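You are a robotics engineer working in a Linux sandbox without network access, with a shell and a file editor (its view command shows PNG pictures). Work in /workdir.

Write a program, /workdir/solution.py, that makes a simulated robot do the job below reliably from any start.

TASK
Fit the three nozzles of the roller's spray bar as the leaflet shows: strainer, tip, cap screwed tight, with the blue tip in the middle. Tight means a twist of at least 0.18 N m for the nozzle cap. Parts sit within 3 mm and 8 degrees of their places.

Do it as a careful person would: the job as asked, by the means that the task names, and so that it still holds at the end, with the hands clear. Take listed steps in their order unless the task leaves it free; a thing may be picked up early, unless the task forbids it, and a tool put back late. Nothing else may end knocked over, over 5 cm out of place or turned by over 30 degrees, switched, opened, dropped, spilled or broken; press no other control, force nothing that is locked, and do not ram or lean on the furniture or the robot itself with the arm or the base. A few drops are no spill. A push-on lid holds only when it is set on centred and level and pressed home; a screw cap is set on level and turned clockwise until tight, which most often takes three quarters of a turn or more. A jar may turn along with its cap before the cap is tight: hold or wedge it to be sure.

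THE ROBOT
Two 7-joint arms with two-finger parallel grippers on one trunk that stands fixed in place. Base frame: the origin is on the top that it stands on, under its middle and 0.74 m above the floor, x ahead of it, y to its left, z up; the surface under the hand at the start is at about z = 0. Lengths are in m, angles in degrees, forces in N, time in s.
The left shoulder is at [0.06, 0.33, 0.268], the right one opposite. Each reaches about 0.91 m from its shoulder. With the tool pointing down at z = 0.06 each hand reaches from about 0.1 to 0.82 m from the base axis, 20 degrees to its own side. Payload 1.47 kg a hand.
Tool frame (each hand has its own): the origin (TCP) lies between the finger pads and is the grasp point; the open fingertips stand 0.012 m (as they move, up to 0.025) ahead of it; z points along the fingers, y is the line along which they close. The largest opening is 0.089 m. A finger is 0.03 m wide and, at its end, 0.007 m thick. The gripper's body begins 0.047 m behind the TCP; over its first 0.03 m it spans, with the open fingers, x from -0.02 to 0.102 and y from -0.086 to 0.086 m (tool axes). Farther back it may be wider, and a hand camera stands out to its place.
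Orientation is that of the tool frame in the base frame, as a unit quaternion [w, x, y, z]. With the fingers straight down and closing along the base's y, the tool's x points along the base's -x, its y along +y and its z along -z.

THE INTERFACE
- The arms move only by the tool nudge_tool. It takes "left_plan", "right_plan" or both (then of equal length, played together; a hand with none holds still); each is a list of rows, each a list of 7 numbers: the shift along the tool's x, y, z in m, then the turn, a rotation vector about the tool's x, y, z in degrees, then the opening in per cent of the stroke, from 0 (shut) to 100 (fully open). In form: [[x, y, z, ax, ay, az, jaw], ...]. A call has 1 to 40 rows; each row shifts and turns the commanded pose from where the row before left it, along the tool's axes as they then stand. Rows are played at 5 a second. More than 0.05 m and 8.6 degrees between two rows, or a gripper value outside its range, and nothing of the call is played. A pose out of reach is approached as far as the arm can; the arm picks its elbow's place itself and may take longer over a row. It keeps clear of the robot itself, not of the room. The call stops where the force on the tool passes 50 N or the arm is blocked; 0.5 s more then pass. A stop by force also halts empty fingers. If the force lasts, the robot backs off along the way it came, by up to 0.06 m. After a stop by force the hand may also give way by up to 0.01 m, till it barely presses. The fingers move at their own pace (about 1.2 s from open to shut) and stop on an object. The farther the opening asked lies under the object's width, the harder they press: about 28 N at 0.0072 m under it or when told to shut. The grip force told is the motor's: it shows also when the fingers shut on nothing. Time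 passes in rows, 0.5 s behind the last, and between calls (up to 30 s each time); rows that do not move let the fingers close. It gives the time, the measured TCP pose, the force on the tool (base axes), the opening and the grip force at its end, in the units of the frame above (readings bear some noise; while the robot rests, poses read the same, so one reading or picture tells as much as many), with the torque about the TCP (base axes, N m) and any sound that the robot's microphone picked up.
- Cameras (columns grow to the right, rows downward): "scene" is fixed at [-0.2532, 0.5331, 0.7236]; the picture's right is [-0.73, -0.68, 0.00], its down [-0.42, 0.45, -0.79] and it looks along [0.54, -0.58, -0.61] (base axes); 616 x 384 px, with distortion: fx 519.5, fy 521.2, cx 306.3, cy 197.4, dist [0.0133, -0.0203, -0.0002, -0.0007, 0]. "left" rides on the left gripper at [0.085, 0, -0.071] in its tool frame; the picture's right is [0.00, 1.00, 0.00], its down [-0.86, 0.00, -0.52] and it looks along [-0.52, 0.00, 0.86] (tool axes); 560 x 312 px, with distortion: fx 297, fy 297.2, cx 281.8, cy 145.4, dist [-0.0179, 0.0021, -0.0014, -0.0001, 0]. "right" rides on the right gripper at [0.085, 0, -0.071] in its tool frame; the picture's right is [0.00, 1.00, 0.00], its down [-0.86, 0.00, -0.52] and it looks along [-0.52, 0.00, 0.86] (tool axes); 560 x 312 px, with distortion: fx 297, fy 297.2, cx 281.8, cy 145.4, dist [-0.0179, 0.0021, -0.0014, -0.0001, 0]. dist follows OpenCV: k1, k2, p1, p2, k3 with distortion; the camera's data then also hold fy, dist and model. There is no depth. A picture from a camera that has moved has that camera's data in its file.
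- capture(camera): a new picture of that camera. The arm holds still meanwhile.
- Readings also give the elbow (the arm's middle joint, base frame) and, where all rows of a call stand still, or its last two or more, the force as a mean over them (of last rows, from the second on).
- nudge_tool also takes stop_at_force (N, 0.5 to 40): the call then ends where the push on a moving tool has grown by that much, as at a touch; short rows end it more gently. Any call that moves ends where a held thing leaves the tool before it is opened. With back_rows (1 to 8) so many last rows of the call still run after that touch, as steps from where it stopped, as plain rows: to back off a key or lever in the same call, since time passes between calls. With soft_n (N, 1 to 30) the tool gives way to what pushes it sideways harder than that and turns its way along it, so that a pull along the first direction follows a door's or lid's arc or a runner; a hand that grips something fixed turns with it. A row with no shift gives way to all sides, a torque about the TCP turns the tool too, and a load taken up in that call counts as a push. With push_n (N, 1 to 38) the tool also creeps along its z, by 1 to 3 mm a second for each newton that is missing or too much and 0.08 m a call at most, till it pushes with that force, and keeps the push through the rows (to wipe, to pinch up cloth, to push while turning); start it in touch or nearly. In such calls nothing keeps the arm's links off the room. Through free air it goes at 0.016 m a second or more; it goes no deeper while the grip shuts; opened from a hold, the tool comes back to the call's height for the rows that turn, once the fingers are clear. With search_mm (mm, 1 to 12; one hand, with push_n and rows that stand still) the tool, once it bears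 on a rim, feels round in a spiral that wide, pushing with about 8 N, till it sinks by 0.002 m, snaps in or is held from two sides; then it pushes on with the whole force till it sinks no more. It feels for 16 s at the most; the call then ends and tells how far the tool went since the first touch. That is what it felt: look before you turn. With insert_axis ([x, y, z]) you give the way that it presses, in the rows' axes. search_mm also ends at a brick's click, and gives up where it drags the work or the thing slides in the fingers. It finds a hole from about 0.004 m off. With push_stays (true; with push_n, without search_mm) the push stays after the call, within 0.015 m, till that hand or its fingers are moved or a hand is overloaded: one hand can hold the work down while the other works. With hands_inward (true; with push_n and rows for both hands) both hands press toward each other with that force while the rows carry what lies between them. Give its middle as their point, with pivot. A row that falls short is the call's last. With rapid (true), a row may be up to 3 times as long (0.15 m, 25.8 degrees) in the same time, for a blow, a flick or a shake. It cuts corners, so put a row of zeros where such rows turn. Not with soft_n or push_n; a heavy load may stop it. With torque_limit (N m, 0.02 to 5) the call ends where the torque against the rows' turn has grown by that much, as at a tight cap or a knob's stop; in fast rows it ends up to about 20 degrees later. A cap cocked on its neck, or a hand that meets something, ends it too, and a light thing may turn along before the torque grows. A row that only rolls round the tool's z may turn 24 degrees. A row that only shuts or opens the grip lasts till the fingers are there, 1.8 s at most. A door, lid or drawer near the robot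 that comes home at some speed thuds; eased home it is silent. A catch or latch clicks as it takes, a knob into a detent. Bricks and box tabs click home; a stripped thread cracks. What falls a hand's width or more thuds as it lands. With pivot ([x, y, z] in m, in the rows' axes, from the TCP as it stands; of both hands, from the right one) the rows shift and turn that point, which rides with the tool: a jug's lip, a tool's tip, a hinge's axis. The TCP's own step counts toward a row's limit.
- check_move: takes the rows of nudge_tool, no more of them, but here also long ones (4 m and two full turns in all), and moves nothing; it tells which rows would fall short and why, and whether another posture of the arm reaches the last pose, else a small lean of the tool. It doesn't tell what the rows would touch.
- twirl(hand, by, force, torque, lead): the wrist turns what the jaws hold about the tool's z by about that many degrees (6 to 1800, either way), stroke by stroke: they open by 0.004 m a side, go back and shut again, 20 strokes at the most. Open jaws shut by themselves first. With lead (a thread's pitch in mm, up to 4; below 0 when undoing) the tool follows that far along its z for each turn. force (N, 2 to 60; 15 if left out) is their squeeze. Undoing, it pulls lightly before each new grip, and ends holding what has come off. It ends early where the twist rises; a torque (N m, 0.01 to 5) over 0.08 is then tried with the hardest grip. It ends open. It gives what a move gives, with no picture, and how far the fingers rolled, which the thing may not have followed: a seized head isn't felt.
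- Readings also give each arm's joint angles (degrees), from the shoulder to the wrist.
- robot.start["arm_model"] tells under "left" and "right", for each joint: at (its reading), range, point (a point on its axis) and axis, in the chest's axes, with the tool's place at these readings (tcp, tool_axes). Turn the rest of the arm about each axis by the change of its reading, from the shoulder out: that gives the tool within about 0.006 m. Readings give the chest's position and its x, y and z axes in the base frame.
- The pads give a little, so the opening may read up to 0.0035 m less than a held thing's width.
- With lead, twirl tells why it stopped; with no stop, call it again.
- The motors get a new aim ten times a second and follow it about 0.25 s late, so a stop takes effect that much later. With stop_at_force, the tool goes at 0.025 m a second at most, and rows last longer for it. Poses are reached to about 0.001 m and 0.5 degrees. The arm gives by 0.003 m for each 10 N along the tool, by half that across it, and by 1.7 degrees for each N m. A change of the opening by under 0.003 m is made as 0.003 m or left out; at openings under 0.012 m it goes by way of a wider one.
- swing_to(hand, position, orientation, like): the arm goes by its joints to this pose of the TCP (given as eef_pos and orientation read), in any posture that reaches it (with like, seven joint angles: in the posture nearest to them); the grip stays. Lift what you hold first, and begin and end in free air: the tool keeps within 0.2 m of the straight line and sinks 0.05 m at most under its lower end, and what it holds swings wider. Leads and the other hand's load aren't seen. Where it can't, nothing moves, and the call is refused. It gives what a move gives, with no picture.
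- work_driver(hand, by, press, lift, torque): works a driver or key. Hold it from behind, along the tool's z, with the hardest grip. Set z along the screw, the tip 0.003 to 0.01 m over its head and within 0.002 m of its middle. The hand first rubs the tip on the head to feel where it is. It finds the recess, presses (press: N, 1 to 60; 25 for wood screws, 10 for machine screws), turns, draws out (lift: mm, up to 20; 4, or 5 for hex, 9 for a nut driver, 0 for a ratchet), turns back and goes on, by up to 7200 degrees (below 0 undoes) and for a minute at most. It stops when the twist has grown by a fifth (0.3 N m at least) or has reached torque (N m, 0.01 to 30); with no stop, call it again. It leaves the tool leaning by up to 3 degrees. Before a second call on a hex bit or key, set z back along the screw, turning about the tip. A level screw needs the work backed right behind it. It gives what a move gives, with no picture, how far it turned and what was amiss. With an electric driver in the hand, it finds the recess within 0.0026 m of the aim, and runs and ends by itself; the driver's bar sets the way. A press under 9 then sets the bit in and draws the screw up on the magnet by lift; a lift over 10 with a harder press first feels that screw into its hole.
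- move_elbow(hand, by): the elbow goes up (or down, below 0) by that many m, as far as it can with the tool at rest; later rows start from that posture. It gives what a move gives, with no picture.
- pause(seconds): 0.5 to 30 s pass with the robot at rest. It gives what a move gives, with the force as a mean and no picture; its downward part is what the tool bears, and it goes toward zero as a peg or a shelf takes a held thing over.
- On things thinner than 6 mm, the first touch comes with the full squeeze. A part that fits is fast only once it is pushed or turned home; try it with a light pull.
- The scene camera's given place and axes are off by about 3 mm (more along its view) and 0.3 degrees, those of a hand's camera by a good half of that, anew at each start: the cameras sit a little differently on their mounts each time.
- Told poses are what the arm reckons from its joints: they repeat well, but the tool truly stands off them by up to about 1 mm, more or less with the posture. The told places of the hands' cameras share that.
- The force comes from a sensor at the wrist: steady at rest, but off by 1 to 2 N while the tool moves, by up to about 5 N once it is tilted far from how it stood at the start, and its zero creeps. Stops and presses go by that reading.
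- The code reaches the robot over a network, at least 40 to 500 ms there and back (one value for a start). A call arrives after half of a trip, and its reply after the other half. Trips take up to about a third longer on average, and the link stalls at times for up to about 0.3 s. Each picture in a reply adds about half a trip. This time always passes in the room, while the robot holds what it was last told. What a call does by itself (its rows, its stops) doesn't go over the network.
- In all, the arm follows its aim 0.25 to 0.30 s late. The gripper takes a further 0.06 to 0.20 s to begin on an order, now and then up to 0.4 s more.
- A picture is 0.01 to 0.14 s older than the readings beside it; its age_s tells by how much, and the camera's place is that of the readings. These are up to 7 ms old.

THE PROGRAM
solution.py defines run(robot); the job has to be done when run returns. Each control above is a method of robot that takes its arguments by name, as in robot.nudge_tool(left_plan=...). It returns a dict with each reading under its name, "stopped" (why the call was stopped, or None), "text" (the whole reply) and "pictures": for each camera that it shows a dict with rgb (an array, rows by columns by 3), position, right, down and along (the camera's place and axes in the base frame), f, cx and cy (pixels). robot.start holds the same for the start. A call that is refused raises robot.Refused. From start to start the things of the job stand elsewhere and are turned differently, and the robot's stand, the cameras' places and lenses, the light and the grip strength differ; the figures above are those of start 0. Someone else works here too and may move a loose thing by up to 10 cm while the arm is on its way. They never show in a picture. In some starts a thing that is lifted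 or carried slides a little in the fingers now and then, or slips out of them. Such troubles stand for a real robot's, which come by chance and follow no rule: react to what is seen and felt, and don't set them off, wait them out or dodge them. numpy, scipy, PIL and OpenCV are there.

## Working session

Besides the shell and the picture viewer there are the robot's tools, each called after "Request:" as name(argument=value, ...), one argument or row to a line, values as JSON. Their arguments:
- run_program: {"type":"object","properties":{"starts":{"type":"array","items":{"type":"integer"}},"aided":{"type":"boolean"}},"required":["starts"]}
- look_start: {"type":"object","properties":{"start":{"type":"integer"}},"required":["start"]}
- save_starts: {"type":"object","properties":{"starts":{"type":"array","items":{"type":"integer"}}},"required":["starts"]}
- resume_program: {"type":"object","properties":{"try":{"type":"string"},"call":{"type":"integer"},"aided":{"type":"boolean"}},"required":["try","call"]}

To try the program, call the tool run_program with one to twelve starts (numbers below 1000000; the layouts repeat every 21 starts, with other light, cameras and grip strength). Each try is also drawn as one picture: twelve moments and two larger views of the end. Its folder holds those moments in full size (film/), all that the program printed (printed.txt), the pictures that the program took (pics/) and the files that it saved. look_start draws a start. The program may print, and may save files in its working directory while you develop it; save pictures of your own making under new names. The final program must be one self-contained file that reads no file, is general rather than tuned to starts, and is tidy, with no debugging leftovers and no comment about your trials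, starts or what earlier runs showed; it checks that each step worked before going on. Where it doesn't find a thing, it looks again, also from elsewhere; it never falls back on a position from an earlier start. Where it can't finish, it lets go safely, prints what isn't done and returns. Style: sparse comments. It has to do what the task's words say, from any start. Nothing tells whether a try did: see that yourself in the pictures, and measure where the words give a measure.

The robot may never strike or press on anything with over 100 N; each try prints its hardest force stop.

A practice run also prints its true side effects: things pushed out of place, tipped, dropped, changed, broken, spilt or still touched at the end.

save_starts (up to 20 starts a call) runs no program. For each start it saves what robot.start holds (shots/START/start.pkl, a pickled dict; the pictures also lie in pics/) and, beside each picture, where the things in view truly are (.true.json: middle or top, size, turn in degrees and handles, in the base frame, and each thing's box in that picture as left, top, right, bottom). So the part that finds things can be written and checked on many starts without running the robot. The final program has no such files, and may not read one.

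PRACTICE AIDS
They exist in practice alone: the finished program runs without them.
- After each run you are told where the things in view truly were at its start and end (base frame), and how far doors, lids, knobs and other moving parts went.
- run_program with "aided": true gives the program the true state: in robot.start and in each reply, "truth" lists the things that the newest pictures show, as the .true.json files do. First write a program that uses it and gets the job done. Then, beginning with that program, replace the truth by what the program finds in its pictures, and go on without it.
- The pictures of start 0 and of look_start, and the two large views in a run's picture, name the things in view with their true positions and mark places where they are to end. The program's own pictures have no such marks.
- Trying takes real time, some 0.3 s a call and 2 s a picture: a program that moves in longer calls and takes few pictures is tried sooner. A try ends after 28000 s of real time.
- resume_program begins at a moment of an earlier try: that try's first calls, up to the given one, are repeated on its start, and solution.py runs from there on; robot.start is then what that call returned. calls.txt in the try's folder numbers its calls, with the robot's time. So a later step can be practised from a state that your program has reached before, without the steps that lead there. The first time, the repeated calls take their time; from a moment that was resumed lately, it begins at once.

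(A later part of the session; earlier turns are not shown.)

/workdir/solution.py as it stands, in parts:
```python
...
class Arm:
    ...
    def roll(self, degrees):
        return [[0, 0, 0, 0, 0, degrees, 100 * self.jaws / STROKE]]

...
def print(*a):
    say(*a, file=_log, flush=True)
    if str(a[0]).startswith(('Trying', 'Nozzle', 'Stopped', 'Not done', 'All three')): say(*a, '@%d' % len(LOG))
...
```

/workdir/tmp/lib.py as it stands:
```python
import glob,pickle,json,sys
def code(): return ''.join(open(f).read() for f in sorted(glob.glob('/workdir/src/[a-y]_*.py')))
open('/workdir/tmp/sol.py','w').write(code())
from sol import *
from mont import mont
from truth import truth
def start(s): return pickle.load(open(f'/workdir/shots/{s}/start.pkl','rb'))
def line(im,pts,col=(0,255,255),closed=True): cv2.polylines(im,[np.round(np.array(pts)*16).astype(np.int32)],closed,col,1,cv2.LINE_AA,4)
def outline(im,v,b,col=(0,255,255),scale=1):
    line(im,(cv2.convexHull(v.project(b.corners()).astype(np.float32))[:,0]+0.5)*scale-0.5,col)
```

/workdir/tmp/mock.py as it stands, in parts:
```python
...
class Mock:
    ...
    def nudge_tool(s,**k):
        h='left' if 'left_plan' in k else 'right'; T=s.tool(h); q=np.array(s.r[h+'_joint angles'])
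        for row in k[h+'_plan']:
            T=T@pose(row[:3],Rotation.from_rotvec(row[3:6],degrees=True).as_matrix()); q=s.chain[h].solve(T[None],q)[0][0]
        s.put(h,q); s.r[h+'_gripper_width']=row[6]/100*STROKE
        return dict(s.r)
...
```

```bash
cd /workdir; cat src/f_grasps.py src/g_job.py
```

```text
# ---------------------------------------------------------------- grasps

SQUEEZE, STEEPEST = 0.008, 62


@dataclass
class Grasp:
    tool: np.ndarray
    width: float
    cost: float


def above(tool, distance=0.07):
    """A pose drawn back from another, between upward and the way the fingers came."""
    back = (0, 0, 1) - tool[:3, 2]
    return pose(distance * back / norm(back)) @ tool


def grasp_pose(frame, hold, yaw, lean=0, across=0.0, depth=0.005):
    """Where the tool stands to close across a frame's axis, the fingertips a depth past the hold."""
    height, width = hold
    return frame @ shift(z=height) @ spin("z", yaw) @ DOWN @ spin("y", lean) @ shift(across, 0, depth - reach(width))


def width_between_pads(part, tool, width):
    x, y, z = apply(inv(tool), part.points()).T
    return 2 * abs(y[(abs(x) < 0.017) & (z < reach(width) + 0.0012)]).max(initial=0)


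def lowest_fingertip(tool, width):
    return apply(tool, list(product((-0.0155, 0.0155), (0,), (reach(width),))))[:, 2].min()


def settings(load, width):
    """The ways to set a held part down over the origin, each with a cost that favours an upright part."""
    x, _, z = load.frame[:3, 2]
    for tilt, sign in product(load.kind.rests, (-1, 1)):
        cosine = np.cos(np.radians(tilt)) / max(np.hypot(x, z), 1e-6)
        pitch = wrap(sign * np.degrees(np.arccos(np.clip(cosine, -1, 1))) - heading((-z, -x)))
        if abs(cosine) < 1.005 and abs(pitch) <= STEEPEST and (sign > 0 or tilt % 180):
            tool = DOWN @ spin("y", pitch)
            part = load.moved(tool)
            tool = shift(*-part.middle[:2], -part.points()[:, 2].min()) @ tool
            room = lowest_fingertip(tool, width)
            if room > 0.001:
                yield tilt / 10 + abs(pitch) / 60 - 300 * min(room, 0.004), tool


def fitting_grasps(part):
    """Grasps along the axis of a part that points upward."""
    ways = product(enumerate(part.kind.holds), range(0, 360, 15), (0, -0.004, 0.004, -0.008, 0.008), (0.005, 0.003))
    for (rank, hold), yaw, across, depth in ways:
        tool = grasp_pose(part.frame, hold, yaw, 0, across, depth)
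        if part.tilt < 50 and abs(width_between_pads(part, tool, hold[1]) - hold[1]) < 0.001:
            skew = part.kind.winged * abs(wrap(yaw, 90))
            yield Grasp(tool, hold[1], 0.4 * rank + 100 * abs(across) - 150 * depth + skew / 60)


def shifting_grasps(part):
    """Grasps with which a part can be set down elsewhere, and more upright if it is not."""
    offsets = list(product((0, -0.011, -0.006, 0.006, 0.011), (0.005, 0.003)))
    level = abs(part.frame[2, 2]) > 0.999
    yaws = range(0, 360, 15) if level else heading(part.frame[2]) + np.array([0, 180])
    for yaw, lean in product(yaws, range(-180, 180, 10 if level else 2)):
        pitch = Part(part.kind, part.frame @ spin("z", yaw) @ spin("y", lean)).tilt
        for (rank, hold), (across, depth) in product(enumerate(part.kind.holds + part.kind.spares), offsets if pitch <= STEEPEST else ()):
            tool = grasp_pose(part.frame, hold, yaw, lean, across, depth)
            room, width = lowest_fingertip(tool, hold[1]), width_between_pads(part, tool, hold[1])
            if room > 0.0012 and (abs(width - hold[1]) < 0.001 or part.kind.winged and not level and width < hold[1]):
                cost = min((cost for cost, _ in settings(part.moved(inv(tool)), hold[1])), default=np.inf)
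                if cost < max(part.tilt / 10 - 1.5, 1.5):
                    yield Grasp(tool, hold[1], cost + pitch / 60 + 0.3 * rank + 50 * abs(across) - 150 * depth - 300 * min(room, 0.004))
    for yaw, lean, (across, depth) in product(range(0, 360, 15), (0, -15, 15, -30, 30), () if level else offsets):
        width = round(2 * abs((part.points() - part.middle) @ spin("z", yaw)[:3, 1]).max(), 3)
        tool = grasp_pose(pose(part.middle), (0, width), yaw, lean, across, depth)
        yield Grasp(tool, width, part.tilt / 10 + abs(lean) / 60 + 20 * width + 50 * abs(across) - 150 * depth)


# ---------------------------------------------------------------- the job

# Places in the bar frame to look down on, the likeliest first.
LOOKOUTS = [(-0.04, -0.17), (-0.26, -0.17), (-0.26, 0.17), (-0.04, 0.17), (-0.15, 0.45), (-0.15, -0.45), (-0.12, 0.0),
            (0.06, -0.35), (0.06, 0.0), (0.06, 0.35), (-0.34, 0.42), (-0.34, 0.0), (-0.34, -0.42)]
# Where to feel for the seat, round the place at which it was seen.
PROBES = np.array([(0, 0), (1.5, 0), (-1.5, 0), (0, 1.5), (0, -1.5), (3, 0), (-3, 0)]) / 1000
TIGHT = 0.3


class Job:
    def __init__(self, robot):
        self.robot, self.room = robot, Room()
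        self.arms = Arms(robot, self.room)
        self.nozzles = {}
        self.tight = set()
        self.chance = np.random.default_rng(0)
        self.setbacks = 0

    # -- finding things

    def place_furniture(self, views):
        bar, score = locate(views, BAR_MARKS, np.eye(4), (0.1, 0.75), (-0.55, 0.55), (-90, 90))
        if score > 2:
            self.room.bar = bar
            self.room.leaflet, _ = locate(views, LEAFLET_MARKS, bar, (0.0, 0.26), (-0.25, 0.25), (-35, 35))
        return score > 2

    def look_out(self, x, y):
        return self.arms.look_down(self.room.bar @ shift(x, y), 0.42)

    def survey(self):
        views = [View(picture) for picture in self.robot.start["pictures"].values()]
        found = self.place_furniture(views)
        for arm in self.arms.both:
            if not found:
                arm.glide(shift(z=0.15) @ arm.tool)
            arm.park()
        for y in (0.0, -0.25, 0.25):
            if not found:
                views += filter(None, [self.arms.look_down(shift(0.3, y), 0.6)])
                found = self.place_furniture(views)
        if not found:
            raise Trouble("the spray bar was not found")
        near = list(filter(None, (self.look_out(x, y) for x, y in LOOKOUTS[:4])))
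        self.place_furniture(views + near)
        for arm in (self.arms.active, self.arms.active.other):
            self.calibrate(arm)
        self.align_bar()
        for view in near:
            self.room.note(view)
        for x, y in LOOKOUTS[4:]:
            if len(self.room.loose) < len(self.room.wanted()) and (view := self.look_out(x, y)):
                self.room.note(view)

    def calibrate(self, arm):
        """Look at each bare nozzle from two sides, for its place and for the true place of the camera."""
        sightings = []
        for index, y in enumerate(NOZZLES):
            nozzle = self.room.bar @ shift(0, y, RIM)
            for side in (90, -90)[::(-1) ** index]:
                yaws = np.arange(-60, 61, 20)
                tools = [nozzle @ spin("z", side + yaw) @ shift(0.05 * (index == 1), 0, 0.06) @ DOWN for yaw in yaws]
                view = self.arms.look_from(tools, abs(yaws) / 20, [arm])
                bore = None if view is None else find_bore(view, nozzle[:3, 3])
                if bore is not None:
                    sightings.append((index, view, bore))
        if len(sightings) < 2:
            return

        def misses(values):
            result = [0.15 * values[:3]]
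            for index, view, bore in sightings:
                ray, offset = bore - view.camera[:3, 3], view.tool[:3, :3] @ values[:3]
                result.append((bore + offset - ray * offset[2] / ray[2])[:2] - values[3 + 2 * index:5 + 2 * index])
            return np.concatenate(result) * 1000

        start = apply(self.room.bar, [(0, y, 0) for y in NOZZLES])[:, :2].ravel()
        solution = least_squares(misses, np.concatenate([np.zeros(3), start]), x_scale=0.001, loss="soft_l1")
        arm.mount = arm.mount + solution.x[:3]
        for (index, _, _), miss in zip(sightings, solution.fun[3:].reshape(-1, 2)):
            if norm(miss) < 1.2:
                self.nozzles[arm, index] = solution.x[3 + 2 * index:5 + 2 * index]

    def align_bar(self):
        if not all(self.serving(index) for index in range(len(NOZZLES))):
            raise Trouble("the three bare nozzles were not all found")
        along, middle = np.polyfit([NOZZLES[index] for _, index in self.nozzles], list(self.nozzles.values()), 1)
        self.room.bar = flat(*middle, heading(along) - 90)

    def serving(self, index):
        return [arm for arm in self.arms.both if (arm, index) in self.nozzles]

    def find(self, kind, rank):
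        """A loose part of a kind, just seen from near."""
        lookouts = list(LOOKOUTS)
        while True:
            parts = sorted((part for part in self.room.loose if part.kind is kind), key=lambda part: part.middle[1])
            if parts:
                part = parts[rank % len(parts)]
                self.room.loose.remove(part)
                view = self.arms.look_down(flat(*part.middle[:2], heading(self.room.bar[:, 0])), 0.26)
                if view:
                    self.room.note(view)
                if seen := twin(part, self.room.loose, 0.02):
                    return seen
            elif lookouts:
                if view := self.look_out(*lookouts.pop(0)):
                    self.room.note(view)
            else:
                raise Trouble(f"no {kind.name} was found")

    # -- handling

    def pick(self, part, grasps, arms=None):
        """Take a part with the best grasp that is free; whether there was one."""
        view = None
        for _ in range(5):
            options = list(grasps(part))
            costs = [option.cost + (gap(view.tool, option.tool)[1] / 30 if view else 0) for option in options]
            costs += 0.5 * self.setbacks * self.chance.random(len(costs)) * (view is None)
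            paths = [[above(option.tool, distance) for distance in (0.07, 0.03, 0)] for option in options]
            choice = self.arms.approach(paths, costs, [part.kind.gape(option.width) for option in options], [part], arms)
            if choice is None:
                return False
            arm = self.arms.active
            if view and np.less(gap(view.tool, arm.tool), (0.012, 20)).all():
                self.take(arm, part, options[choice])
                return True
            view = arm.look()
            self.room.note(view)
            seen = twin(part, self.room.loose, 0.12)
            if seen is None:
                break
            part = seen
        raise Trouble(f"the {part.kind.name} is not where it was")

    def take(self, arm, part, grasp):
        name, opening = part.kind.name, arm.jaws
        try:
            if arm.feel(grasp.tool, 5, 0.003):
                raise Trouble(f"the fingers met something beside the {name}")
            seen = refit(arm.look(), part, (0.005, 0.005, 0, 0, 0, 0), hidden=self.room.furniture())
            if seen.score < 0.5 or norm(seen.middle - part.middle) > 0.005:
                raise Trouble(f"the {name} is not between the fingers")
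            arm.settle(pose(seen.middle - part.middle) @ grasp.tool)
            arm.set_jaws(min(grasp.width, part.kind.holds[0][1] if part.tilt > 50 else 1) - SQUEEZE)
            if not arm.holds() or arm.opening > grasp.width + 0.002:
                arm.set_jaws(opening)
                raise Trouble(f"the {name} was not gripped as meant")
            arm.load = part.moved(inv(grasp.tool))
            self.room.loose.remove(part)
        finally:
            arm.retreat(above(grasp.tool))

    def load_has_slid(self, arm):
        """Measure where the part sits in the fingers; whether it has left its place there."""
        view, axes = arm.look(), arm.tool[:3, :3]
        if not arm.holds():
            raise Trouble(f"the {arm.load.kind.name} slipped out of the fingers")
        meant = arm.load.moved(view.tool)
        near = refit(view, meant, (0.003, 0.001, 0, 0, 0, 0), axes)
        free = refit(view, near, (0.003, 0.001, 0.003, 0, 10, 0), axes)
        slid = near.score < 0.5 or norm(near.middle - meant.middle) > 0.002 or gap(free.frame, near.frame)[1] > 7
        arm.load = (free if slid else near).moved(inv(view.tool))
        return slid

    def put_down(self, arm, arms):
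        """Set the held part on a free spot of the bench that one of these arms can reach."""
        spots = apply(self.room.bar, list(product(np.arange(-0.25, -0.05, 0.02), np.arange(-0.3, 0.31, 0.02), [0.0])))
        room = np.min([block.distance(spots) for block in self.room.blocks()], axis=0)
        stretch = np.min([abs(norm(spots - other.chain.foot, axis=1) - 0.42) for other in arms], axis=0)
        costs = 6 * ramp(room, 0.07, 0.02) + 4 * ramp(stretch, 0.08, 0.25) + norm(spots - arm.tool[:3, 3], axis=1)
        for foot in (np.zeros(3), arm.chain.foot, arm.other.chain.foot):
            costs += 4 * ramp(norm(spots - foot, axis=1), 0.26, 0.14)
        ways = list(product(np.argsort(costs)[:60:4], range(0, 360, 30), settings(arm.load, arm.opening)))
        places = [flat(*spots[spot, :2], yaw) @ tool for spot, yaw, (_, tool) in ways]
        opening = arm.load.kind.gape(arm.opening)
        choice = self.arms.approach([[shift(z=0.04) @ place, shift(z=0.001) @ place] for place in places],
                                    [costs[spot] + cost for spot, _, (cost, _) in ways], opening, arms=[arm])
        if choice is None:
            raise Trouble(f"there is no room to set the {arm.load.kind.name} down")
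        place, hover = places[choice], arm.tool
        self.load_has_slid(arm)
        try:
            arm.feel(shift(z=0.012) @ place, 3, 0.003) or arm.feel(shift(z=-0.004) @ place, 2, 0.0008)
            self.room.loose.append(arm.load.moved(arm.tool))
            arm.load = None
            arm.set_jaws(opening)
        finally:
            arm.retreat(shift(z=0.02) @ hover)

    def recover(self, arms):
        arm = self.arms.active
        if arm.load is not None and not arm.holds():
            self.room.loose.append(resting(arm.load.kind, 0).moved(shift(*arm.tool[:2, 3])))
            arm.load = None
        if arm.load is not None:
            self.put_down(arm, arms)

    # -- fitting

    def set_on(self, arm, index):
        kind = arm.load.kind
        seat = shift(*self.nozzles[arm, index], kind.seat)
        rise = RIM + 0.04 - kind.seat
        opening = kind.gape(arm.opening)
        turns = [seat @ spin("z", yaw) for yaw in range(0, 360, 15)]
        choice = self.arms.approach([[shift(z=z) @ turn @ inv(arm.load.frame) for z in (rise, 0)] for turn in turns], 0, opening, [index], [arm])
        if choice is None:
            raise Trouble(f"the {arm.name} hand cannot reach nozzle {index + 1}")
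        if self.load_has_slid(arm):
            raise Trouble(f"the {kind.name} slid in the fingers")
        goal = turns[choice] @ inv(arm.load.frame)
        try:
            self.feel_in(arm, goal)
            arm.load = None
            arm.set_jaws(opening)
        finally:
            arm.retreat(shift(z=rise if arm.load else 0.045) @ goal)
        part = self.seen_on(arm, Part(kind, turns[choice]))
        if part.score < 0.55 or abs(part.frame[2, 3] - kind.seat) > 0.003:
            raise Trouble(f"the {kind.name} does not sit on nozzle {index + 1}")
        self.room.fitted[index].append(part)

    def feel_in(self, arm, goal):
        kind = arm.load.kind
        clear = shift(z=RIM + 0.008 - kind.seat)
        arm.feel(clear @ goal, 4, 0.004)
        for x, y in PROBES:
            aim = goal @ shift(x, y)
            arm.settle(clear @ aim)
            arm.feel(shift(z=-0.002) @ aim, 3, 0.001)
            if not arm.holds():
                raise Trouble(f"the {kind.name} slipped out of the fingers")
            if arm.tool[2, 3] - goal[2, 3] < max(0.0025, RIM - 0.017 - kind.seat):
                return
            arm.retreat(clear @ aim)
        raise Trouble(f"the {kind.name} did not go onto the nozzle")

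    def seen_on(self, arm, part):
        """A part on a nozzle at the height and turn that a picture shows."""
        view = arm.look()
        axes = spin("z", heading(view.tool[:, 0]))[:3, :3]
        return refit(view, part, (0, 0.002, 0.005, 0, 0, 40 * part.kind.winged), axes)

    def fit(self, kind, index):
        rank = self.setbacks = 0
        for _ in range(12):
            try:
                self.recover(self.serving(index))
                part = self.find(kind, rank)
                if self.pick(part, fitting_grasps, self.serving(index)):
                    return self.set_on(self.arms.active, index)
                if not self.pick(self.find(kind, rank), shifting_grasps):
                    rank += 1
            except Trouble as trouble:
                print(f"Trying again: {trouble}.")
                self.setbacks += 1
        raise Trouble(f"no {kind.name} could be fitted")

    def stroke(self, index):
        """Grip the cap anew and turn it clockwise as far as the hand can; whether it became tight."""
        cap, hold = self.room.fitted[index][-1], CAP.holds[0]
        for length, arm in product((180, 120, 60, 30), sorted(self.serving(index), key=lambda arm: arm is not self.arms.active)):
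            seated = Part(CAP, shift(*self.nozzles[arm, index], CAP.seat) @ spin("z", heading(cap.frame[:, 0])))
            yaws = np.array([-25, 0, 25, 155, 180, 205])
            grips = [grasp_pose(seated.frame, hold, yaw) for yaw in yaws]
            paths = [[shift(z=0.045) @ grip] + [grip @ spin("z", turn) for turn in range(0, length + 1, 15)] for grip in grips]
            choice = self.arms.approach(paths, abs(wrap(yaws, 180)) / 100, 0.056, [index], [arm])
            if choice is not None:
                break
        else:
            raise Trouble("no hand can turn the cap")
        try:
            if arm.feel(grips[choice], 5, 0.004):
                raise Trouble("the fingers met something beside the cap")
            arm.settle(grips[choice])
            slack = arm.reading("moment")[2]
            arm.set_jaws(hold[1] - SQUEEZE)
            if abs(arm.opening - hold[1]) > 0.004:
                raise Trouble("the cap was not gripped as meant")
            tight = self.turn(arm, length, slack)
            turned = inv(grips[choice]) @ arm.tool
        finally:
            arm.set_jaws(0.056)
            arm.retreat(shift(z=0.045) @ arm.tool)
        guess = Part(CAP, seated.frame @ spin("z", -heading(turned[:, 0])))
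        self.room.fitted[index][-1] = self.seen_on(arm, guess)
        return tight

    def turn(self, arm, length, slack):
        begin = heading(arm.tool[:, 0])
        stopped = arm.play(arm.roll(6) * (length // 6), push_n=5, torque_limit=0.15)
        while stopped and (begin - heading(arm.tool[:, 0]) + 30) % 360 - 30 < length:
            if abs(arm.reading("moment")[2] - slack) >= TIGHT:
                return True
            arm.play(arm.roll(2.5) + arm.still())
        return False

    def screw(self, index):
        for _ in range(25):
            try:
                if self.stroke(index):
                    return self.tight.add(index)
            except Trouble as trouble:
                print(f"Trying again: {trouble}.")
        raise Trouble("the cap did not become tight")

    def work(self):
        self.survey()
        for number, step in enumerate(STEPS):
            for index, kind in enumerate(step):
                if len(self.room.fitted[index]) == number:
                    try:
                        self.fit(kind, index)
                        if kind is CAP:
                            self.screw(index)
                    except Trouble as trouble:
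                        print(f"Nozzle {index + 1}: {trouble}.")

    def leave(self):
        self.recover(self.arms.both)
        self.arms.active.park()

    def undone(self):
        for index, parts in enumerate(self.room.fitted):
            missing = [step[index].name for step in STEPS[len(parts):]]
            if missing:
                yield f"nozzle {index + 1} lacks its {', '.join(missing)}"
            elif index not in self.tight:
                yield f"the cap of nozzle {index + 1} is not tight"


def run(robot):
    job = Job(robot)
    for stage in (job.work, job.leave):
        try:
            stage()
        except Trouble as trouble:
            print(f"Stopped: {trouble}.")
    undone = "; ".join(job.undone())
    print(f"Not done: {undone}." if undone else "All three nozzles are fitted and tight.")
```

```bash
cd /workdir; cat tmp/dev.py tmp/build.sh tmp/ed.py tmp/lg.sh tmp/view.py
```

```text
# ======== development hooks
import pickle, time, traceback
np.set_printoptions(precision=4, suppress=True, linewidth=200)
LOG = []
say = print
_log = open('log.txt', 'w')
def print(*a):
    say(*a, file=_log, flush=True)
    if str(a[0]).startswith(('Trying', 'Nozzle', 'Stopped', 'Not done', 'All three')): say(*a, '@%d' % len(LOG))
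def mm(v): return np.round(np.array(v) * 1e3, 1)
_call = Arm.call
def call(self, control, **k):
    try: r = _call(self, control, **k)
    except Trouble as e:
        print('  !!', self.name, e, k.get('like')); raise
    if control != 'pause':
        o = {a: b for a, b in k.items() if 'plan' not in a and a not in ('hand', 'position', 'orientation', 'like')}
        n = len(k.get(self.name + '_plan', []))
        print('   c%d %5.1f' % (self.robot.n, self.readings['clock']), self.name[0], control[:5], n or '', *o.values(), mm(self.tool[:3, 3]), 'yaw %.1f' % heading(self.tool[:, 0]), 'q', self.joints.round().astype(int), 'w', mm(self.reading('gripper_width')), 'F', self.reading('contact_force'), 'Mz', self.reading('moment')[2], (r or '')[:110], self.readings.get('sound') or '')
        self.readings.pop('sound', None)
    return r
Arm.call = call
_look = Arm.look
class Tap:
    def __init__(s, robot): s._r = robot; s.last = None; s.n = 0
    def __getattr__(s, k):
        a = getattr(s._r, k)
        if k in ('start', 'Refused'): return a
        def f(**kw):
            s.n += 1; r = a(**kw)
            if k == 'capture': s.last = r
            return r
        return f
def things(t): return [] if t is None else t if isinstance(t, list) else t['things']
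def flatpart(p): return (p.kind.name, p.frame, p.score, p.detail)
def look(self):
    v = _look(self); r = self.robot.last
    d = dict(r['pictures'][self.name]); d['position'] = v.camera[:3, 3].copy()
    d.update(tool=v.tool, opening=v.opening, cam=self.name, truth=things(r.get('truth')), bar=self.room.bar, leaflet=self.room.leaflet, tag=traceback.extract_stack()[-2].name,
             load=None if self.load is None else flatpart(self.load), fitted=[[flatpart(p) for p in f] for f in self.room.fitted], loose=[flatpart(p) for p in self.room.loose], call=self.robot.n, fits=[], joints=self.joints)
    LOG.append(d); v.index = len(LOG) - 1; print('   pic', len(LOG) - 1, d['tag'], 'call', self.robot.n)
    return v
Arm.look = look
def tell(view, p):
    s = '%s %s tilt %.0f yaw %.0f sc %.2f' % (p.kind.name, mm(p.middle), p.tilt, heading(p.frame[:, 0]), p.score)
    T = [t for t in LOG[view.index]['truth'] if p.kind.name.split()[0] in t['name']]
    if T:
        t = min(T, key=lambda t: norm(p.middle - t['centre']))
        s += ' | err(tool) %s tilt %s yaw %s' % (mm((p.middle - t['centre']) @ view.tool[:3, :3]), t['tilt'], t['yaw'])
    return s
_refit = refit
def refit(view, part, leeway, *a, **k):
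    p = _refit(view, part, leeway, *a, **k)
    LOG[view.index]['fits'].append((flatpart(part), flatpart(p)))
    print('     refit', tell(view, p), 'moved', mm((p.middle - part.middle) @ view.tool[:3, :3]), '%.1f' % gap(p.frame, part.frame)[1])
    return p
_note = Room.note
def note(self, view):
    before = list(self.loose); _note(self, view)
    for p in self.loose:
        if p not in before and (p.detail > 1100 or p.tilt > 5 or p.score < 0.65): print('     + pic', view.index, tell(view, p), 'det %.0f' % p.detail)
    print('     loose', len(self.loose), 'of', len(self.wanted()))
Room.note = note
def traced(name):
    f = getattr(Job, name)
    def g(self, *a, **k):
        print(' >', name, *[getattr(x, 'name', None) or getattr(x, '__name__', None) or (x.kind.name if isinstance(x, Part) else x if isinstance(x, (int, float)) else '') for x in a])
        return f(self, *a, **k)
    setattr(Job, name, g)
for n in 'calibrate find pick take put_down set_on stroke leave'.split(): traced(n)
_run = run
def run(robot):
    t = time.process_time()
    try: _run(Tap(robot))
    except Exception: say(traceback.format_exc()[-700:])
    pickle.dump(LOG, open('shots.pkl', 'wb')); print('cpu', time.process_time() - t)
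#!/bin/bash
# usage: build.sh [extra.py]  (dev build)   |   build.sh final
cd /workdir
if [ "$1" = final ]; then cat src/[a-y]_*.py > solution.py; else cat src/[a-y]_*.py tmp/dev.py "$@" > solution.py; fi
python -c "import ast;ast.parse(open('/workdir/solution.py').read())" && wc -l solution.py
def sub(f,a,b):
    f='/workdir/src/'+f if '/' not in f else f
    s=open(f).read(); assert s.count(a)==1,(f,a,s.count(a)); open(f,'w').write(s.replace(a,b))
def cut(f,a,b,new):
    f='/workdir/src/'+f if '/' not in f else f
    s=open(f).read(); i=s.index(a); j=s.index(b,i) if b else len(s); open(f,'w').write(s[:i]+new+s[j:])
#!/bin/bash
# lg.sh run fromPic toPic : compact log
sed -n "/   pic $2 /,/   pic $3 /p" /workdir/runs/$1/log.txt | grep -v "loose [0-9]" | sed 's/ q \[[^]]*\]//; s/  */ /g; s/stopped (.* hand): //' | cut -c1-${4:-170}
from lib import *
from show import load
import sys
K={k.name:k for k in (STRAINER,RED,BLUE,CAP)}
def part(t): return Part(K[t[0]],*t[1:])
def view(c):
    v=View(c); v.tool,v.opening=c['tool'],c['opening']; return v
def overlay(c,parts,S=3,size=(420,330),centre=None,mask=False):
    v=view(c); im=cv2.resize(v.rgb[...,::-1],None,fx=S,fy=S,interpolation=cv2.INTER_CUBIC)
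    if mask and parts:
        m=cv2.resize(v.maps[parts[0].kind.colour],None,fx=S,fy=S); im=np.dstack([(m*255).astype(np.uint8)]*3)
    for b in fingers(v.opening): outline(im,v,b.moved(v.tool),(255,128,0),S)
    for p in parts:
        for pts,sh in p.kind.pieces:
            line(im,(cv2.convexHull(v.project(apply(p.frame,pts)).astype(np.float32))[:,0]+0.5)*S-0.5,(255,0,255))
    if size is None: return im
    return cv2.getRectSubPix(im,size,tuple((v.project(parts[0].middle) if centre is None else np.array(centre))*S))
if __name__=='__main__':
    L=load(sys.argv[1]); ims=[]; lab=[]
    for a in sys.argv[2:]:
        k=int(a.rstrip('mf')); c=L[k]; lab.append(f"{k} {c['tag']}")
        if a.endswith('f') or not c['fits']:
            nxt=L[min(k+1,len(L)-1)]; ims.append(cv2.resize(overlay(c,[part(t) for t in nxt['loose']],1,None),(560,312)))
        else: ims.append(overlay(c,[part(c['fits'][-1][1])],mask=a.endswith('m')))
    mont(ims,3,'/workdir/tmp/v.png',labels=lab)
```

```bash
cd /workdir; grep -n "pic \| > " runs/020_start0/log.txt | grep -v "+ pic" | sed -n 1,60p | cut -c1-60 | tr '\n' ';' | sed 's/  */ /g'; echo; tmp/lg.sh 020_start0 17 24 200
```

```text
7: pic 0 look_from call 8;9: pic 1 look_from call 11;16: pic 2 look_from call 19;18: pic 3 look_from call 22;19: > calibrate left;21: pic 4 look_from call 25;23: pic 5 look_from call 28;25: pic 6 look_from call 31;27: pic 7 look_from call 34;29: pic 8 look_from call 37;31: pic 9 look_from call 40;32: > calibrate right;37: pic 10 look_from call 46;39: pic 11 look_from call 49;41: pic 12 look_from call 52;43: pic 13 look_from call 55;45: pic 14 look_from call 58;47: pic 15 look_from call 61;52: > find strainer 0;54: pic 16 look_from call 64;58: > pick strainer fitting_grasps ;61: pic 17 pick call 68;65: > take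 right strainer ;67: pic 18 take call 72;74: > set_on right 0;76: pic 19 load_has_slid call 80;86: pic 20 seen_on call 89;88: > find strainer 0;91: pic 21 look_from call 93;95: > pick strainer fitting_grasps ;98: pic 22 pick call 97;103: > take right strainer ;105: pic 23 take call 101;112: > set_on right 1;114: pic 24 load_has_slid call 109;129: pic 25 seen_on call 123;131: > find strainer 0;134: pic 26 look_from call 127;137: > pick strainer fitting_grasps ;140: pic 27 pick call 131;144: > take right strainer ;146: pic 28 take call 135;153: > set_on right 2;155: pic 29 load_has_slid call 143;191: > put_down right ;194: pic 30 load_has_slid call 179;201: > find strainer 0;204: pic 31 look_from call 187;208: > pick strainer fitting_grasps ;211: pic 32 pick call 191;217: > take right strainer ;219: pic 33 take call 195;226: > set_on right 2;228: pic 34 load_has_slid call 203;235: pic 35 seen_on call 209;237: > find red tip 0;242: pic 36 look_from call 215;245: > pick red tip fitting_grasps ;248: pic 37 pick call 219;252: > take right red tip ;
 pic 17 pick call 68
 + pic 17 strainer [221.9 -89.7 15.5] tilt 0 yaw 0 sc 0.85 | err(tool) [-0.3 -0.2 0.5] tilt 0 yaw -124.0 det 1377
 c69 119.6 r swing [221.9 -89.7 120.5] yaw -45.0 w 31.9 F [ 0. -0.3 -0.5] Mz 0.0 
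 > take right strainer 
 c70 125.1 r nudge 24 5 [221.5 -89.2 50. ] yaw -45.0 w 31.9 F [-0.1 -0.5 -0.1] Mz 0.0 
 pic 18 take call 72
 refit strainer [221.5 -89.6 15.5] tilt 0 yaw 0 sc 0.80 | err(tool) [-0.6 0.1 0.5] tilt 0 yaw -124.0 moved [-0.4 0.3 -0. ] 0.0
 c73 127.3 r nudge 1 [221.3 -90.4 50.2] yaw -45.0 w 31.9 F [-0.2 -0.3 0. ] Mz 0.01 
 c74 128.1 r nudge 1 [221.6 -89. 50.1] yaw -45.0 w 31.9 F [-0.2 -0.5 -0.3] Mz 0.0 
 c75 129.0 r nudge 1 [222.3 -89.8 49.9] yaw -44.9 w 31.9 F [ 0. -0.4 -0.3] Mz 0.0 
 c76 131.0 r nudge 1 [222.3 -89.7 49.9] yaw -44.9 w 20.5 F [-0.1 -0.5 -0.2] Mz 0.0 
 c77 132.6 r nudge 5 [220.8 -90. 119.6] yaw -45.0 w 20.5 F [-0.1 -0.3 -0.4] Mz 0.0 
 > set_on right 0
 c78 133.9 r swing [ 329.7 -114.2 182.2] yaw -59.9 w 20.5 F [-0.1 -0.3 -0.3] Mz 0.0 
 pic 19 load_has_slid call 80
 refit strainer [ 329.5 -114.1 147.6] tilt 0 yaw -15 sc 0.74 | err(tool) [-1. -0. 0.4] tilt 0 yaw -138.0 moved [ 0.2 -0.2 -0. ] 0.0
 refit strainer [ 329.5 -113.9 147.8] tilt 3 yaw -15 sc 0.77 | err(tool) [-1.2 -0.1 0.2] tilt 0 yaw -138.0 moved [-0.2 -0.1 -0.2] 3.5
 c81 137.7 r nudge 9 4 [ 329.2 -113.9 149.3] yaw -60.3 w 20.5 F [-0.1 -0.5 -0.2] Mz 0.0 
 c82 138.7 r nudge 1 [ 328.8 -114.2 149.7] yaw -60.0 w 20.5 F [-0.4 -0.3 -0.6] Mz 0.0 
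 c83 139.5 r nudge 1 [ 329.9 -113.4 150.9] yaw -60.1 w 20.5 F [-0.2 -0.4 -0.3] Mz 0.0 
 c84 140.4 r nudge 1 [ 329. -114.3 149.6] yaw -60.1 w 20.5 F [-0.1 -0.4 -0.4] Mz 0.01 
 c85 148.0 r nudge 38 3 [ 329.6 -114.1 116.9] yaw -60.1 w 20.5 F [ 0.1 -0.2 0.2] Mz 0.0 stopped in row 35 (right hand): the force on the tool changed by as much as was asked; the commanded pose now 
 c86 149.3 r nudge 1 [ 329.6 -114.1 116.8] yaw -60.1 w 31.7 F [ 0.1 -0.3 -0.1] Mz 0.0 
 c87 150.5 r nudge 3 [ 328.4 -113.6 160.3] yaw -60.1 w 31.7 F [-0.2 -0.6 -0.2] Mz 0.0 
 pic 20 seen_on call 89
 refit strainer [ 329.3 -114. 79.3] tilt 0 yaw -15 sc 0.81 | err(tool) [-1.2 0.1 0.7] tilt 0 yaw -139.0 moved [-0. 0.2 0.7] 0.0
 > find strainer 0
 c90 153.7 r nudge 1 [ 328.5 -113.6 159.9] yaw -60.1 w 88.4 F [ 0. -0.5 -0.4] Mz 0.0 
 c91 156.4 r swing [198.9 100.6 149.1] yaw -0.1 w 88.4 F [ 0.3 -0.9 -0.1] Mz 0.1 
 pic 21 look_from call 93
 + pic 21 strainer [254.6 100.8 15.5] tilt 0 yaw 0 sc 0.88 | err(tool) [-1.4 -0.8 -0.5] tilt 0 yaw -150.0 det 1208
 + pic 21 blue tip [229.5 30.4 10.5] tilt 0 yaw 0 sc 0.80 | err(tool) [-1.5 -1.4 -0.6] tilt 0 yaw 2.0 det 1114
 > pick strainer fitting_grasps 
 c94 160.5 r nudge 1 [198.8 100.6 149.1] yaw -0.1 w 32.3 F [ 0.2 -0.7 0. ] Mz 0.09 
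 c95 162.5 r swing [255.1 100.4 119.7] yaw -15.1 w 32.3 F [-0.1 -0.5 -0.1] Mz 0.01 
 pic 22 pick call 97
 + pic 22 strainer [254.3 101.2 15.5] tilt 0 yaw 0 sc 0.83 | err(tool) [-1.9 -0.7 0.5] tilt 0 yaw -150.0 det 1375
 + pic 22 blue tip [229.6 30.5 10.5] tilt 0 yaw 0 sc 0.90 | err(tool) [-1.8 -1.1 0.5] tilt 0 yaw 2.0 det 1159
 c98 165.9 r swing [255.1 100.4 119.7] yaw -15.1 w 32.3 F [-0.1 -0.4 -0.1] Mz 0.0 
 > take right strainer 
 c99 172.2 r nudge 24 5 [254. 101.3 50.6] yaw -15.1 w 32.3 F [ 0.1 -0.5 0. ] Mz 0.0 
 pic 23 take call 101
 refit strainer [254.5 101.1 15.5] tilt 0 yaw 0 sc 0.80 | err(tool) [-1.7 -0.7 0.5] tilt 0 yaw -150.0 moved [0.2 0.1 0. ] 0.0
 c102 174.3 r nudge 1 [254.6 100.5 50.3] yaw -15.1 w 32.3 F [-0.1 -0.4 0. ] Mz 0.0 
 c103 175.2 r nudge 1 [254.6 102.1 50.4] yaw -15.1 w 32.3 F [ 0. -0.6 0. ] Mz 0.0 
 c104 176.1 r nudge 1 [254.5 100.4 49.3] yaw -15.1 w 32.3 F [-0.2 -0.6 0.1] Mz 0.0 
 c105 178.0 r nudge 1 [254.5 100.5 49.4] yaw -14.6 w 20.9 F [-0.1 -0.6 0.3] Mz 0.0 
 c106 179.7 r nudge 5 [254.3 101.5 120.2] yaw -15.2 w 20.9 F [ 0.1 -0.5 -0.1] Mz -0.01 
 > set_on right 1
 c107 181.0 r swing [329.5 1.5 182. ] yaw -30.0 w 20.9 F [-0.1 -0.5 0. ] Mz 0.0 
 pic 24 load_has_slid call 109
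```

```bash
cd /workdir; tmp/lg.sh 020_start0 24 25 150;  tmp/lg.sh 020_start0 29 31 130; ls runs/020_start0; sed -n 1,5p runs/020_start0/calls.txt; cat runs/020_start0/printed.txt | head -30
```

```text
 pic 24 load_has_slid call 109
 refit strainer [328.7 1.8 147.5] tilt 0 yaw -15 sc 0.78 | err(tool) [-1.5 -0. 0.5] tilt 0 yaw -165.0 moved [-1. 0.2 -0. ] 0.0
 refit strainer [329.3 1.4 148.6] tilt 4 yaw -15 sc 0.80 | err(tool) [-0.8 0. -0.6] tilt 0 yaw -165.0 moved [ 0.7 0. -1.1] 3.7
 c110 184.9 r nudge 9 4 [329.5 1.1 149.4] yaw -29.9 w 20.9 F [ 0. -0.5 0.1] Mz 0.01 
 c111 185.7 r nudge 1 [330.3 1.4 150.4] yaw -30.3 w 20.9 F [ 0. -0.2 -0.1] Mz -0.01 
 c112 186.6 r nudge 1 [330.2 0.2 150.2] yaw -30.3 w 20.9 F [ 0. -0.5 -0.1] Mz 0.0 
 c113 187.4 r nudge 1 [330. 1.8 149.8] yaw -29.7 w 20.9 F [ 0. -0.5 -0.4] Mz 0.01 
 c114 190.8 r nudge 38 3 [329.8 1.5 138.9] yaw -29.7 w 20.9 F [-0.1 -0.7 -0.1] Mz 0.0 stopped in row 14 (right hand): the force on the tool changed by
 c115 191.7 r nudge 1 [330. 0.2 150.2] yaw -30.2 w 20.9 F [-0.1 -0.4 -0.3] Mz 0.02 
 c116 192.6 r nudge 1 [331.2 1.3 150. ] yaw -30.1 w 20.9 F [-0.1 -0.4 -0.1] Mz 0.01 
 c117 193.4 r nudge 1 [331.8 0.6 149.9] yaw -29.7 w 20.9 F [ 0. -0.4 -0.2] Mz 0.0 
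 c118 194.3 r nudge 1 [331.3 0.1 150. ] yaw -30.3 w 20.9 F [ 0.2 -0.4 -0.1] Mz 0.0 
 c119 200.4 r nudge 38 3 [330.8 -0. 124.4] yaw -30.3 w 20.9 F [-0.7 -0.2 0.2] Mz 0.01 stopped in row 27 (right hand): the force on the tool changed by
 c120 201.6 r nudge 1 [330.8 -0. 124.3] yaw -30.1 w 31.7 F [-0.2 -0.6 0.1] Mz 0.01 
 c121 202.9 r nudge 3 [329.7 0.8 160.3] yaw -29.7 w 31.7 F [ 0. -0.5 -0.3] Mz -0.01 
 pic 25 seen_on call 123
 pic 29 load_has_slid call 143
 refit strainer [326.2 117.4 147.3] tilt 0 yaw -45 sc 0.81 | err(tool) [ 1.8 -0.5 0.7] tilt 0 yaw -149.0 moved [ 1.2 -0.1 -0. ] 0.
 refit strainer [327.5 116.7 145.8] tilt 2 yaw -45 sc 0.83 | err(tool) [ 0.3 -0.4 2.2] tilt 0 yaw -149.0 moved [-1.5 0.1 1.6] 1.9
 c144 238.5 r nudge 8 4 [332. 114.5 150.8] yaw 149.7 w 20.9 F [-0.1 -0.5 0. ] Mz 0.02 
 c145 239.3 r nudge 1 [329.6 115.6 149.4] yaw 149.7 w 20.9 F [-0.1 -0.5 0. ] Mz 0.01 
 c146 240.2 r nudge 1 [329.7 115.3 150.2] yaw 150.3 w 20.9 F [-0.2 -0.5 0. ] Mz 0.01 
 c147 241.0 r nudge 1 [330.7 116.8 150.4] yaw 149.8 w 20.9 F [-0.1 -0.3 -0.2] Mz 0.0 
 c148 244.3 r nudge 38 3 [330.2 116.4 138.9] yaw 149.8 w 20.9 F [-0.1 -0.7 0.2] Mz 0.01 stopped in row 13 (right hand): the force 
 c149 245.1 r nudge 1 [329.9 115.2 149.9] yaw 149.8 w 20.9 F [-0.5 -0.4 -0.2] Mz 0.0 
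 c150 246.0 r nudge 1 [329.7 116.5 150.8] yaw 150.3 w 20.9 F [ 0. -0.3 0. ] Mz 0.01 
 c151 246.8 r nudge 1 [327.7 116.1 149.5] yaw 149.9 w 20.9 F [ 0. -0.4 0.1] Mz 0.0 
 c152 247.7 r nudge 1 [328.6 117.6 149.6] yaw 149.7 w 20.9 F [ 0. -0.4 -0.1] Mz 0.01 
 c153 251.1 r nudge 38 3 [329.4 116.5 139. ] yaw 150.3 w 20.9 F [ 0.1 -0.9 0.3] Mz 0.0 stopped in row 14 (right hand): the force o
 c154 252.0 r nudge 1 [328.5 116.3 149.4] yaw 149.7 w 20.9 F [-0.1 -0.5 0. ] Mz 0.01 
 c155 252.8 r nudge 1 [331.3 115.4 150.9] yaw 149.8 w 20.9 F [-0.1 -0.5 -0.1] Mz 0.03 
 c156 253.7 r nudge 1 [331.4 115.2 149.9] yaw 150.3 w 20.9 F [-0.2 -0.6 0. ] Mz 0.01 
 c157 257.2 r nudge 38 3 [330.8 115.1 138.4] yaw 150.3 w 20.9 F [-0.2 -0.5 -0.1] Mz 0.0 stopped in row 14 (right hand): the force 
 c158 258.0 r nudge 1 [331.8 114.7 150.5] yaw 149.7 w 20.9 F [ 0.1 -0.6 0. ] Mz 0.01 
 c159 258.9 r nudge 1 [330.6 116.9 150.4] yaw 149.9 w 20.9 F [ 0. -0.4 0. ] Mz 0.01 
 c160 262.0 r nudge 38 3 [330.2 117. 140.5] yaw 149.9 w 20.9 F [ 0.3 -0.8 0.4] Mz -0.01 stopped in row 12 (right hand): the force 
 c161 262.9 r nudge 1 [331.1 116.7 149.7] yaw 150.3 w 20.9 F [ 0.3 0. -0.1] Mz 0.01 
 c162 263.7 r nudge 1 [329.4 115. 149.6] yaw 149.7 w 20.9 F [ 0.1 -0.3 0. ] Mz 0.0 
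 c163 264.6 r nudge 1 [329.6 114.3 150.9] yaw 150.3 w 20.9 F [ 0. -0.4 -0.3] Mz 0.0 
 c164 265.4 r nudge 1 [328.6 114.1 149.8] yaw 149.8 w 20.9 F [ 0.1 -0.4 0.1] Mz 0.0 
 c165 269.0 r nudge 38 3 [329.3 114.3 138.9] yaw 149.7 w 20.9 F [1.3 0.5 0.6] Mz 0.01 stopped in row 15 (right hand): the force on
 c166 269.9 r nudge 1 [328.6 114.4 149.6] yaw 149.7 w 20.9 F [-0.1 -0.4 -0.2] Mz 0.0 
 c167 270.7 r nudge 1 [327.3 117.5 150.5] yaw 150.3 w 20.9 F [ 0.1 -0.6 -0.2] Mz 0.0 
 c168 271.6 r nudge 1 [327.4 117. 149.1] yaw 149.7 w 20.9 F [-0.3 -0.3 -0.1] Mz 0.01 
 c169 272.6 r nudge 1 [327.1 117. 150.4] yaw 150.3 w 20.9 F [-0.1 -0.6 -0.3] Mz 0.0 
 c170 275.8 r nudge 38 3 [327.7 117.8 141.6] yaw 150.3 w 20.9 F [ 0.2 -0.6 0.5] Mz 0.01 stopped in row 13 (right hand): the force 
 c171 276.6 r nudge 1 [326.9 116.5 150.1] yaw 149.7 w 20.9 F [-0.1 -0.4 -0.2] Mz -0.01 
 c172 277.5 r nudge 1 [333. 114.1 150.1] yaw 149.7 w 20.9 F [-0.1 -0.5 -0.1] Mz 0.01 
 c173 280.5 r nudge 38 3 [332.9 114.9 141.3] yaw 150.3 w 20.9 F [-0.5 -0.7 0.2] Mz 0.01 stopped in row 12 (right hand): the force 
 c174 281.3 r nudge 1 [332.4 113.7 150.5] yaw 149.7 w 20.9 F [-0.1 -0.5 -0.1] Mz 0.0 
 c175 282.8 r nudge 3 [329.5 115.6 181.9] yaw 150.2 w 20.9 F [-0.2 -0.5 -0.2] Mz 0.01 
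Trying again: the strainer did not go onto the nozzle.
 > put_down right 
 c176 284.1 r swing [329.2 115.4 242.5] yaw 150.2 w 20.9 F [ 0.1 -0.5 0. ] Mz 0.0 
 c177 286.0 r swing [240. -80.5 90.6] yaw 150.0 w 20.5 F [-0.3 -0.6 -0.1] Mz 0.01 
 pic 30 load_has_slid call 179
 refit strainer [241.6 -80.5 56.3] tilt 0 yaw -45 sc 0.79 | err(tool) [-1.6 0.4 2.7] tilt 0 yaw -151.0 moved [-2.6 0.5 0. ] 0.0
 refit strainer [239.2 -79.3 59.4] tilt 2 yaw -45 sc 0.82 | err(tool) [ 1. 0.2 -0.4] tilt 0 yaw -151.0 moved [ 2.6 -0.2 -3.1] 2.4
 c180 290.1 r nudge 10 3 [239.9 -79.9 61.1] yaw 150.1 w 20.5 F [ 0. -0.6 0.2] Mz 0.01 
 c181 294.7 r nudge 19 2 [239.9 -79.4 47. ] yaw 150.1 w 20.5 F [-0.1 -0.5 0.6] Mz 0.01 stopped in row 19 (right hand): the force o
 c182 296.0 r nudge 1 [239.9 -79.4 46.9] yaw 150.1 w 32.3 F [-0.2 -0.5 0.1] Mz 0.01 
 c183 297.6 r nudge 5 [240.6 -80.3 111.1] yaw 150.0 w 32.3 F [ 0.1 -0.2 -0.1] Mz 0.0 
 > find strainer 0
 c184 299.5 r nudge 1 [240.4 -80.3 110.7] yaw 149.6 w 88.9 F [ 0. -0.4 -0.1] Mz 0.0 
 c185 301.5 r swing [296.2 -78.3 148.6] yaw -179.8 w 88.9 F [-0.5 -0.3 -0.3] Mz -0.05 
 pic 31 look_from call 187
calls.txt
film
film.png
log.txt
pics
printed.txt
shots.pkl
solution.py
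1 2.6 s swing_to
2 5.0 s swing_to
3 8.0 s swing_to
4 11.0 s swing_to
5 14.2 s swing_to
Trying again: the strainer did not go onto the nozzle. @30
Trying again: the red tip slid in the fingers. @40
Trying again: the red tip slid in the fingers. @45
Trying again: the cap slid in the fingers. @65
Trying again: the cap slid in the fingers. @70
Trying again: there is no room to set the cap down. @70
Trying again: there is no room to set the cap down. @70
Trying again: there is no room to set the cap down. @70
Trying again: there is no room to set the cap down. @70
Trying again: there is no room to set the cap down. @70
Trying again: there is no room to set the cap down. @70
Trying again: there is no room to set the cap down. @70
Trying again: there is no room to set the cap down. @70
Trying again: there is no room to set the cap down. @70
Trying again: there is no room to set the cap down. @70
Nozzle 1: no cap could be fitted. @70
Trying again: there is no room to set the cap down. @70
Trying again: there is no room to set the cap down. @70
Trying again: there is no room to set the cap down. @70
Trying again: there is no room to set the cap down. @70
Trying again: there is no room to set the cap down. @70
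Trying again: there is no room to set the cap down. @70
Trying again: there is no room to set the cap down. @70
Trying again: there is no room to set the cap down. @70
Trying again: there is no room to set the cap down. @70
Trying again: there is no room to set the cap down. @70
Trying again: there is no room to set the cap down. @70
Trying again: there is no room to set the cap down. @70
Nozzle 2: no cap could be fitted. @70
Trying again: there is no room to set the cap down. @70
```

```bash
cd /workdir; cat > tmp/xh.py <<'EOF'
import pickle, numpy as np
from scipy.spatial.transform import Rotation as R
np.set_printoptions(precision=2, suppress=True, linewidth=200)
class H:
    def __init__(s, robot, name, jaw):
        s.r, s.n, s.jaw, s.d = robot, name, jaw, dict(robot.start)
    def g(s, k): return np.array(s.d[f'{s.n}_{k}'])
    @property
    def p(s): return s.g('eef_pos')
    @property
    def R(s): return R.from_quat(np.roll(s.g('orientation'), -1)).as_matrix()
    def play(s, rows, tag='', **o):
        r = s.r.nudge_tool(**{f'{s.n}_plan': np.array(rows, float).tolist()}, **o); s.d.update(r)
        if tag: print(tag, '%.1f' % r['clock'], s.p * 1e3, 'yaw %.1f' % np.degrees(np.arctan2(s.R[1, 0], s.R[0, 0])), 'F', s.g('contact_force'), 'M', s.g('moment'), 'w %.1f' % (1e3 * s.g('gripper_width')), (r['stopped'] or '')[:150])
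        return r
    def to(s, p, pace=0.01, tag='', **o):
        d = s.R.T @ (np.array(p) - s.p); n = int(min(38, max(1, np.ceil(np.linalg.norm(d) / pace))))
        return s.play([[*(d / n), 0, 0, 0, s.jaw]] * n, tag, **o)
    def still(s, n=1): return [[0, 0, 0, 0, 0, 0, s.jaw]] * n
    def truth(s, key):
        t = s.r.capture(camera=s.n)['truth']; t = t if isinstance(t, list) else t['things']
        t = min((x for x in t if key in x['name']), key=lambda x: np.linalg.norm(x['centre'] - s.p))
        print('    truth', t['name'], np.array(t['centre']) * 1e3, 'in tool', (t['centre'] - s.p) @ s.R * 1e3, 'tilt', t['tilt'], 'yaw', t['yaw']); return t
EOF
cat tmp/xh.py > solution.py; cat >> solution.py <<'EOF'
def run(robot):
    h = H(robot, 'right', 100 * 0.013 / 0.089)
    h.truth('strainer')
    for dx, dy in ((0, 0), (0.002, 0), (-0.0025, 0.001), (0, 0.003), (0.003, -0.003)):
        c = np.array([0.330 + dx, 0.1155 + dy, 0])
        h.to(c + (0, 0, 0.160)); h.to(c + (0, 0, 0.144), 0.004, 'pre')
        r = h.play(h.still(2), 'search', push_n=6, search_mm=4)
        print([l for l in r['text'].split('\n') if 'touch' in l or 'felt' in l or 'sank' in l])
        h.truth('strainer')
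        h.to(h.p * (1, 1, 0) + (0, 0, 0.16), 0.01, 'up')
        h.truth('strainer')
EOF
```

```text
(no output)
```

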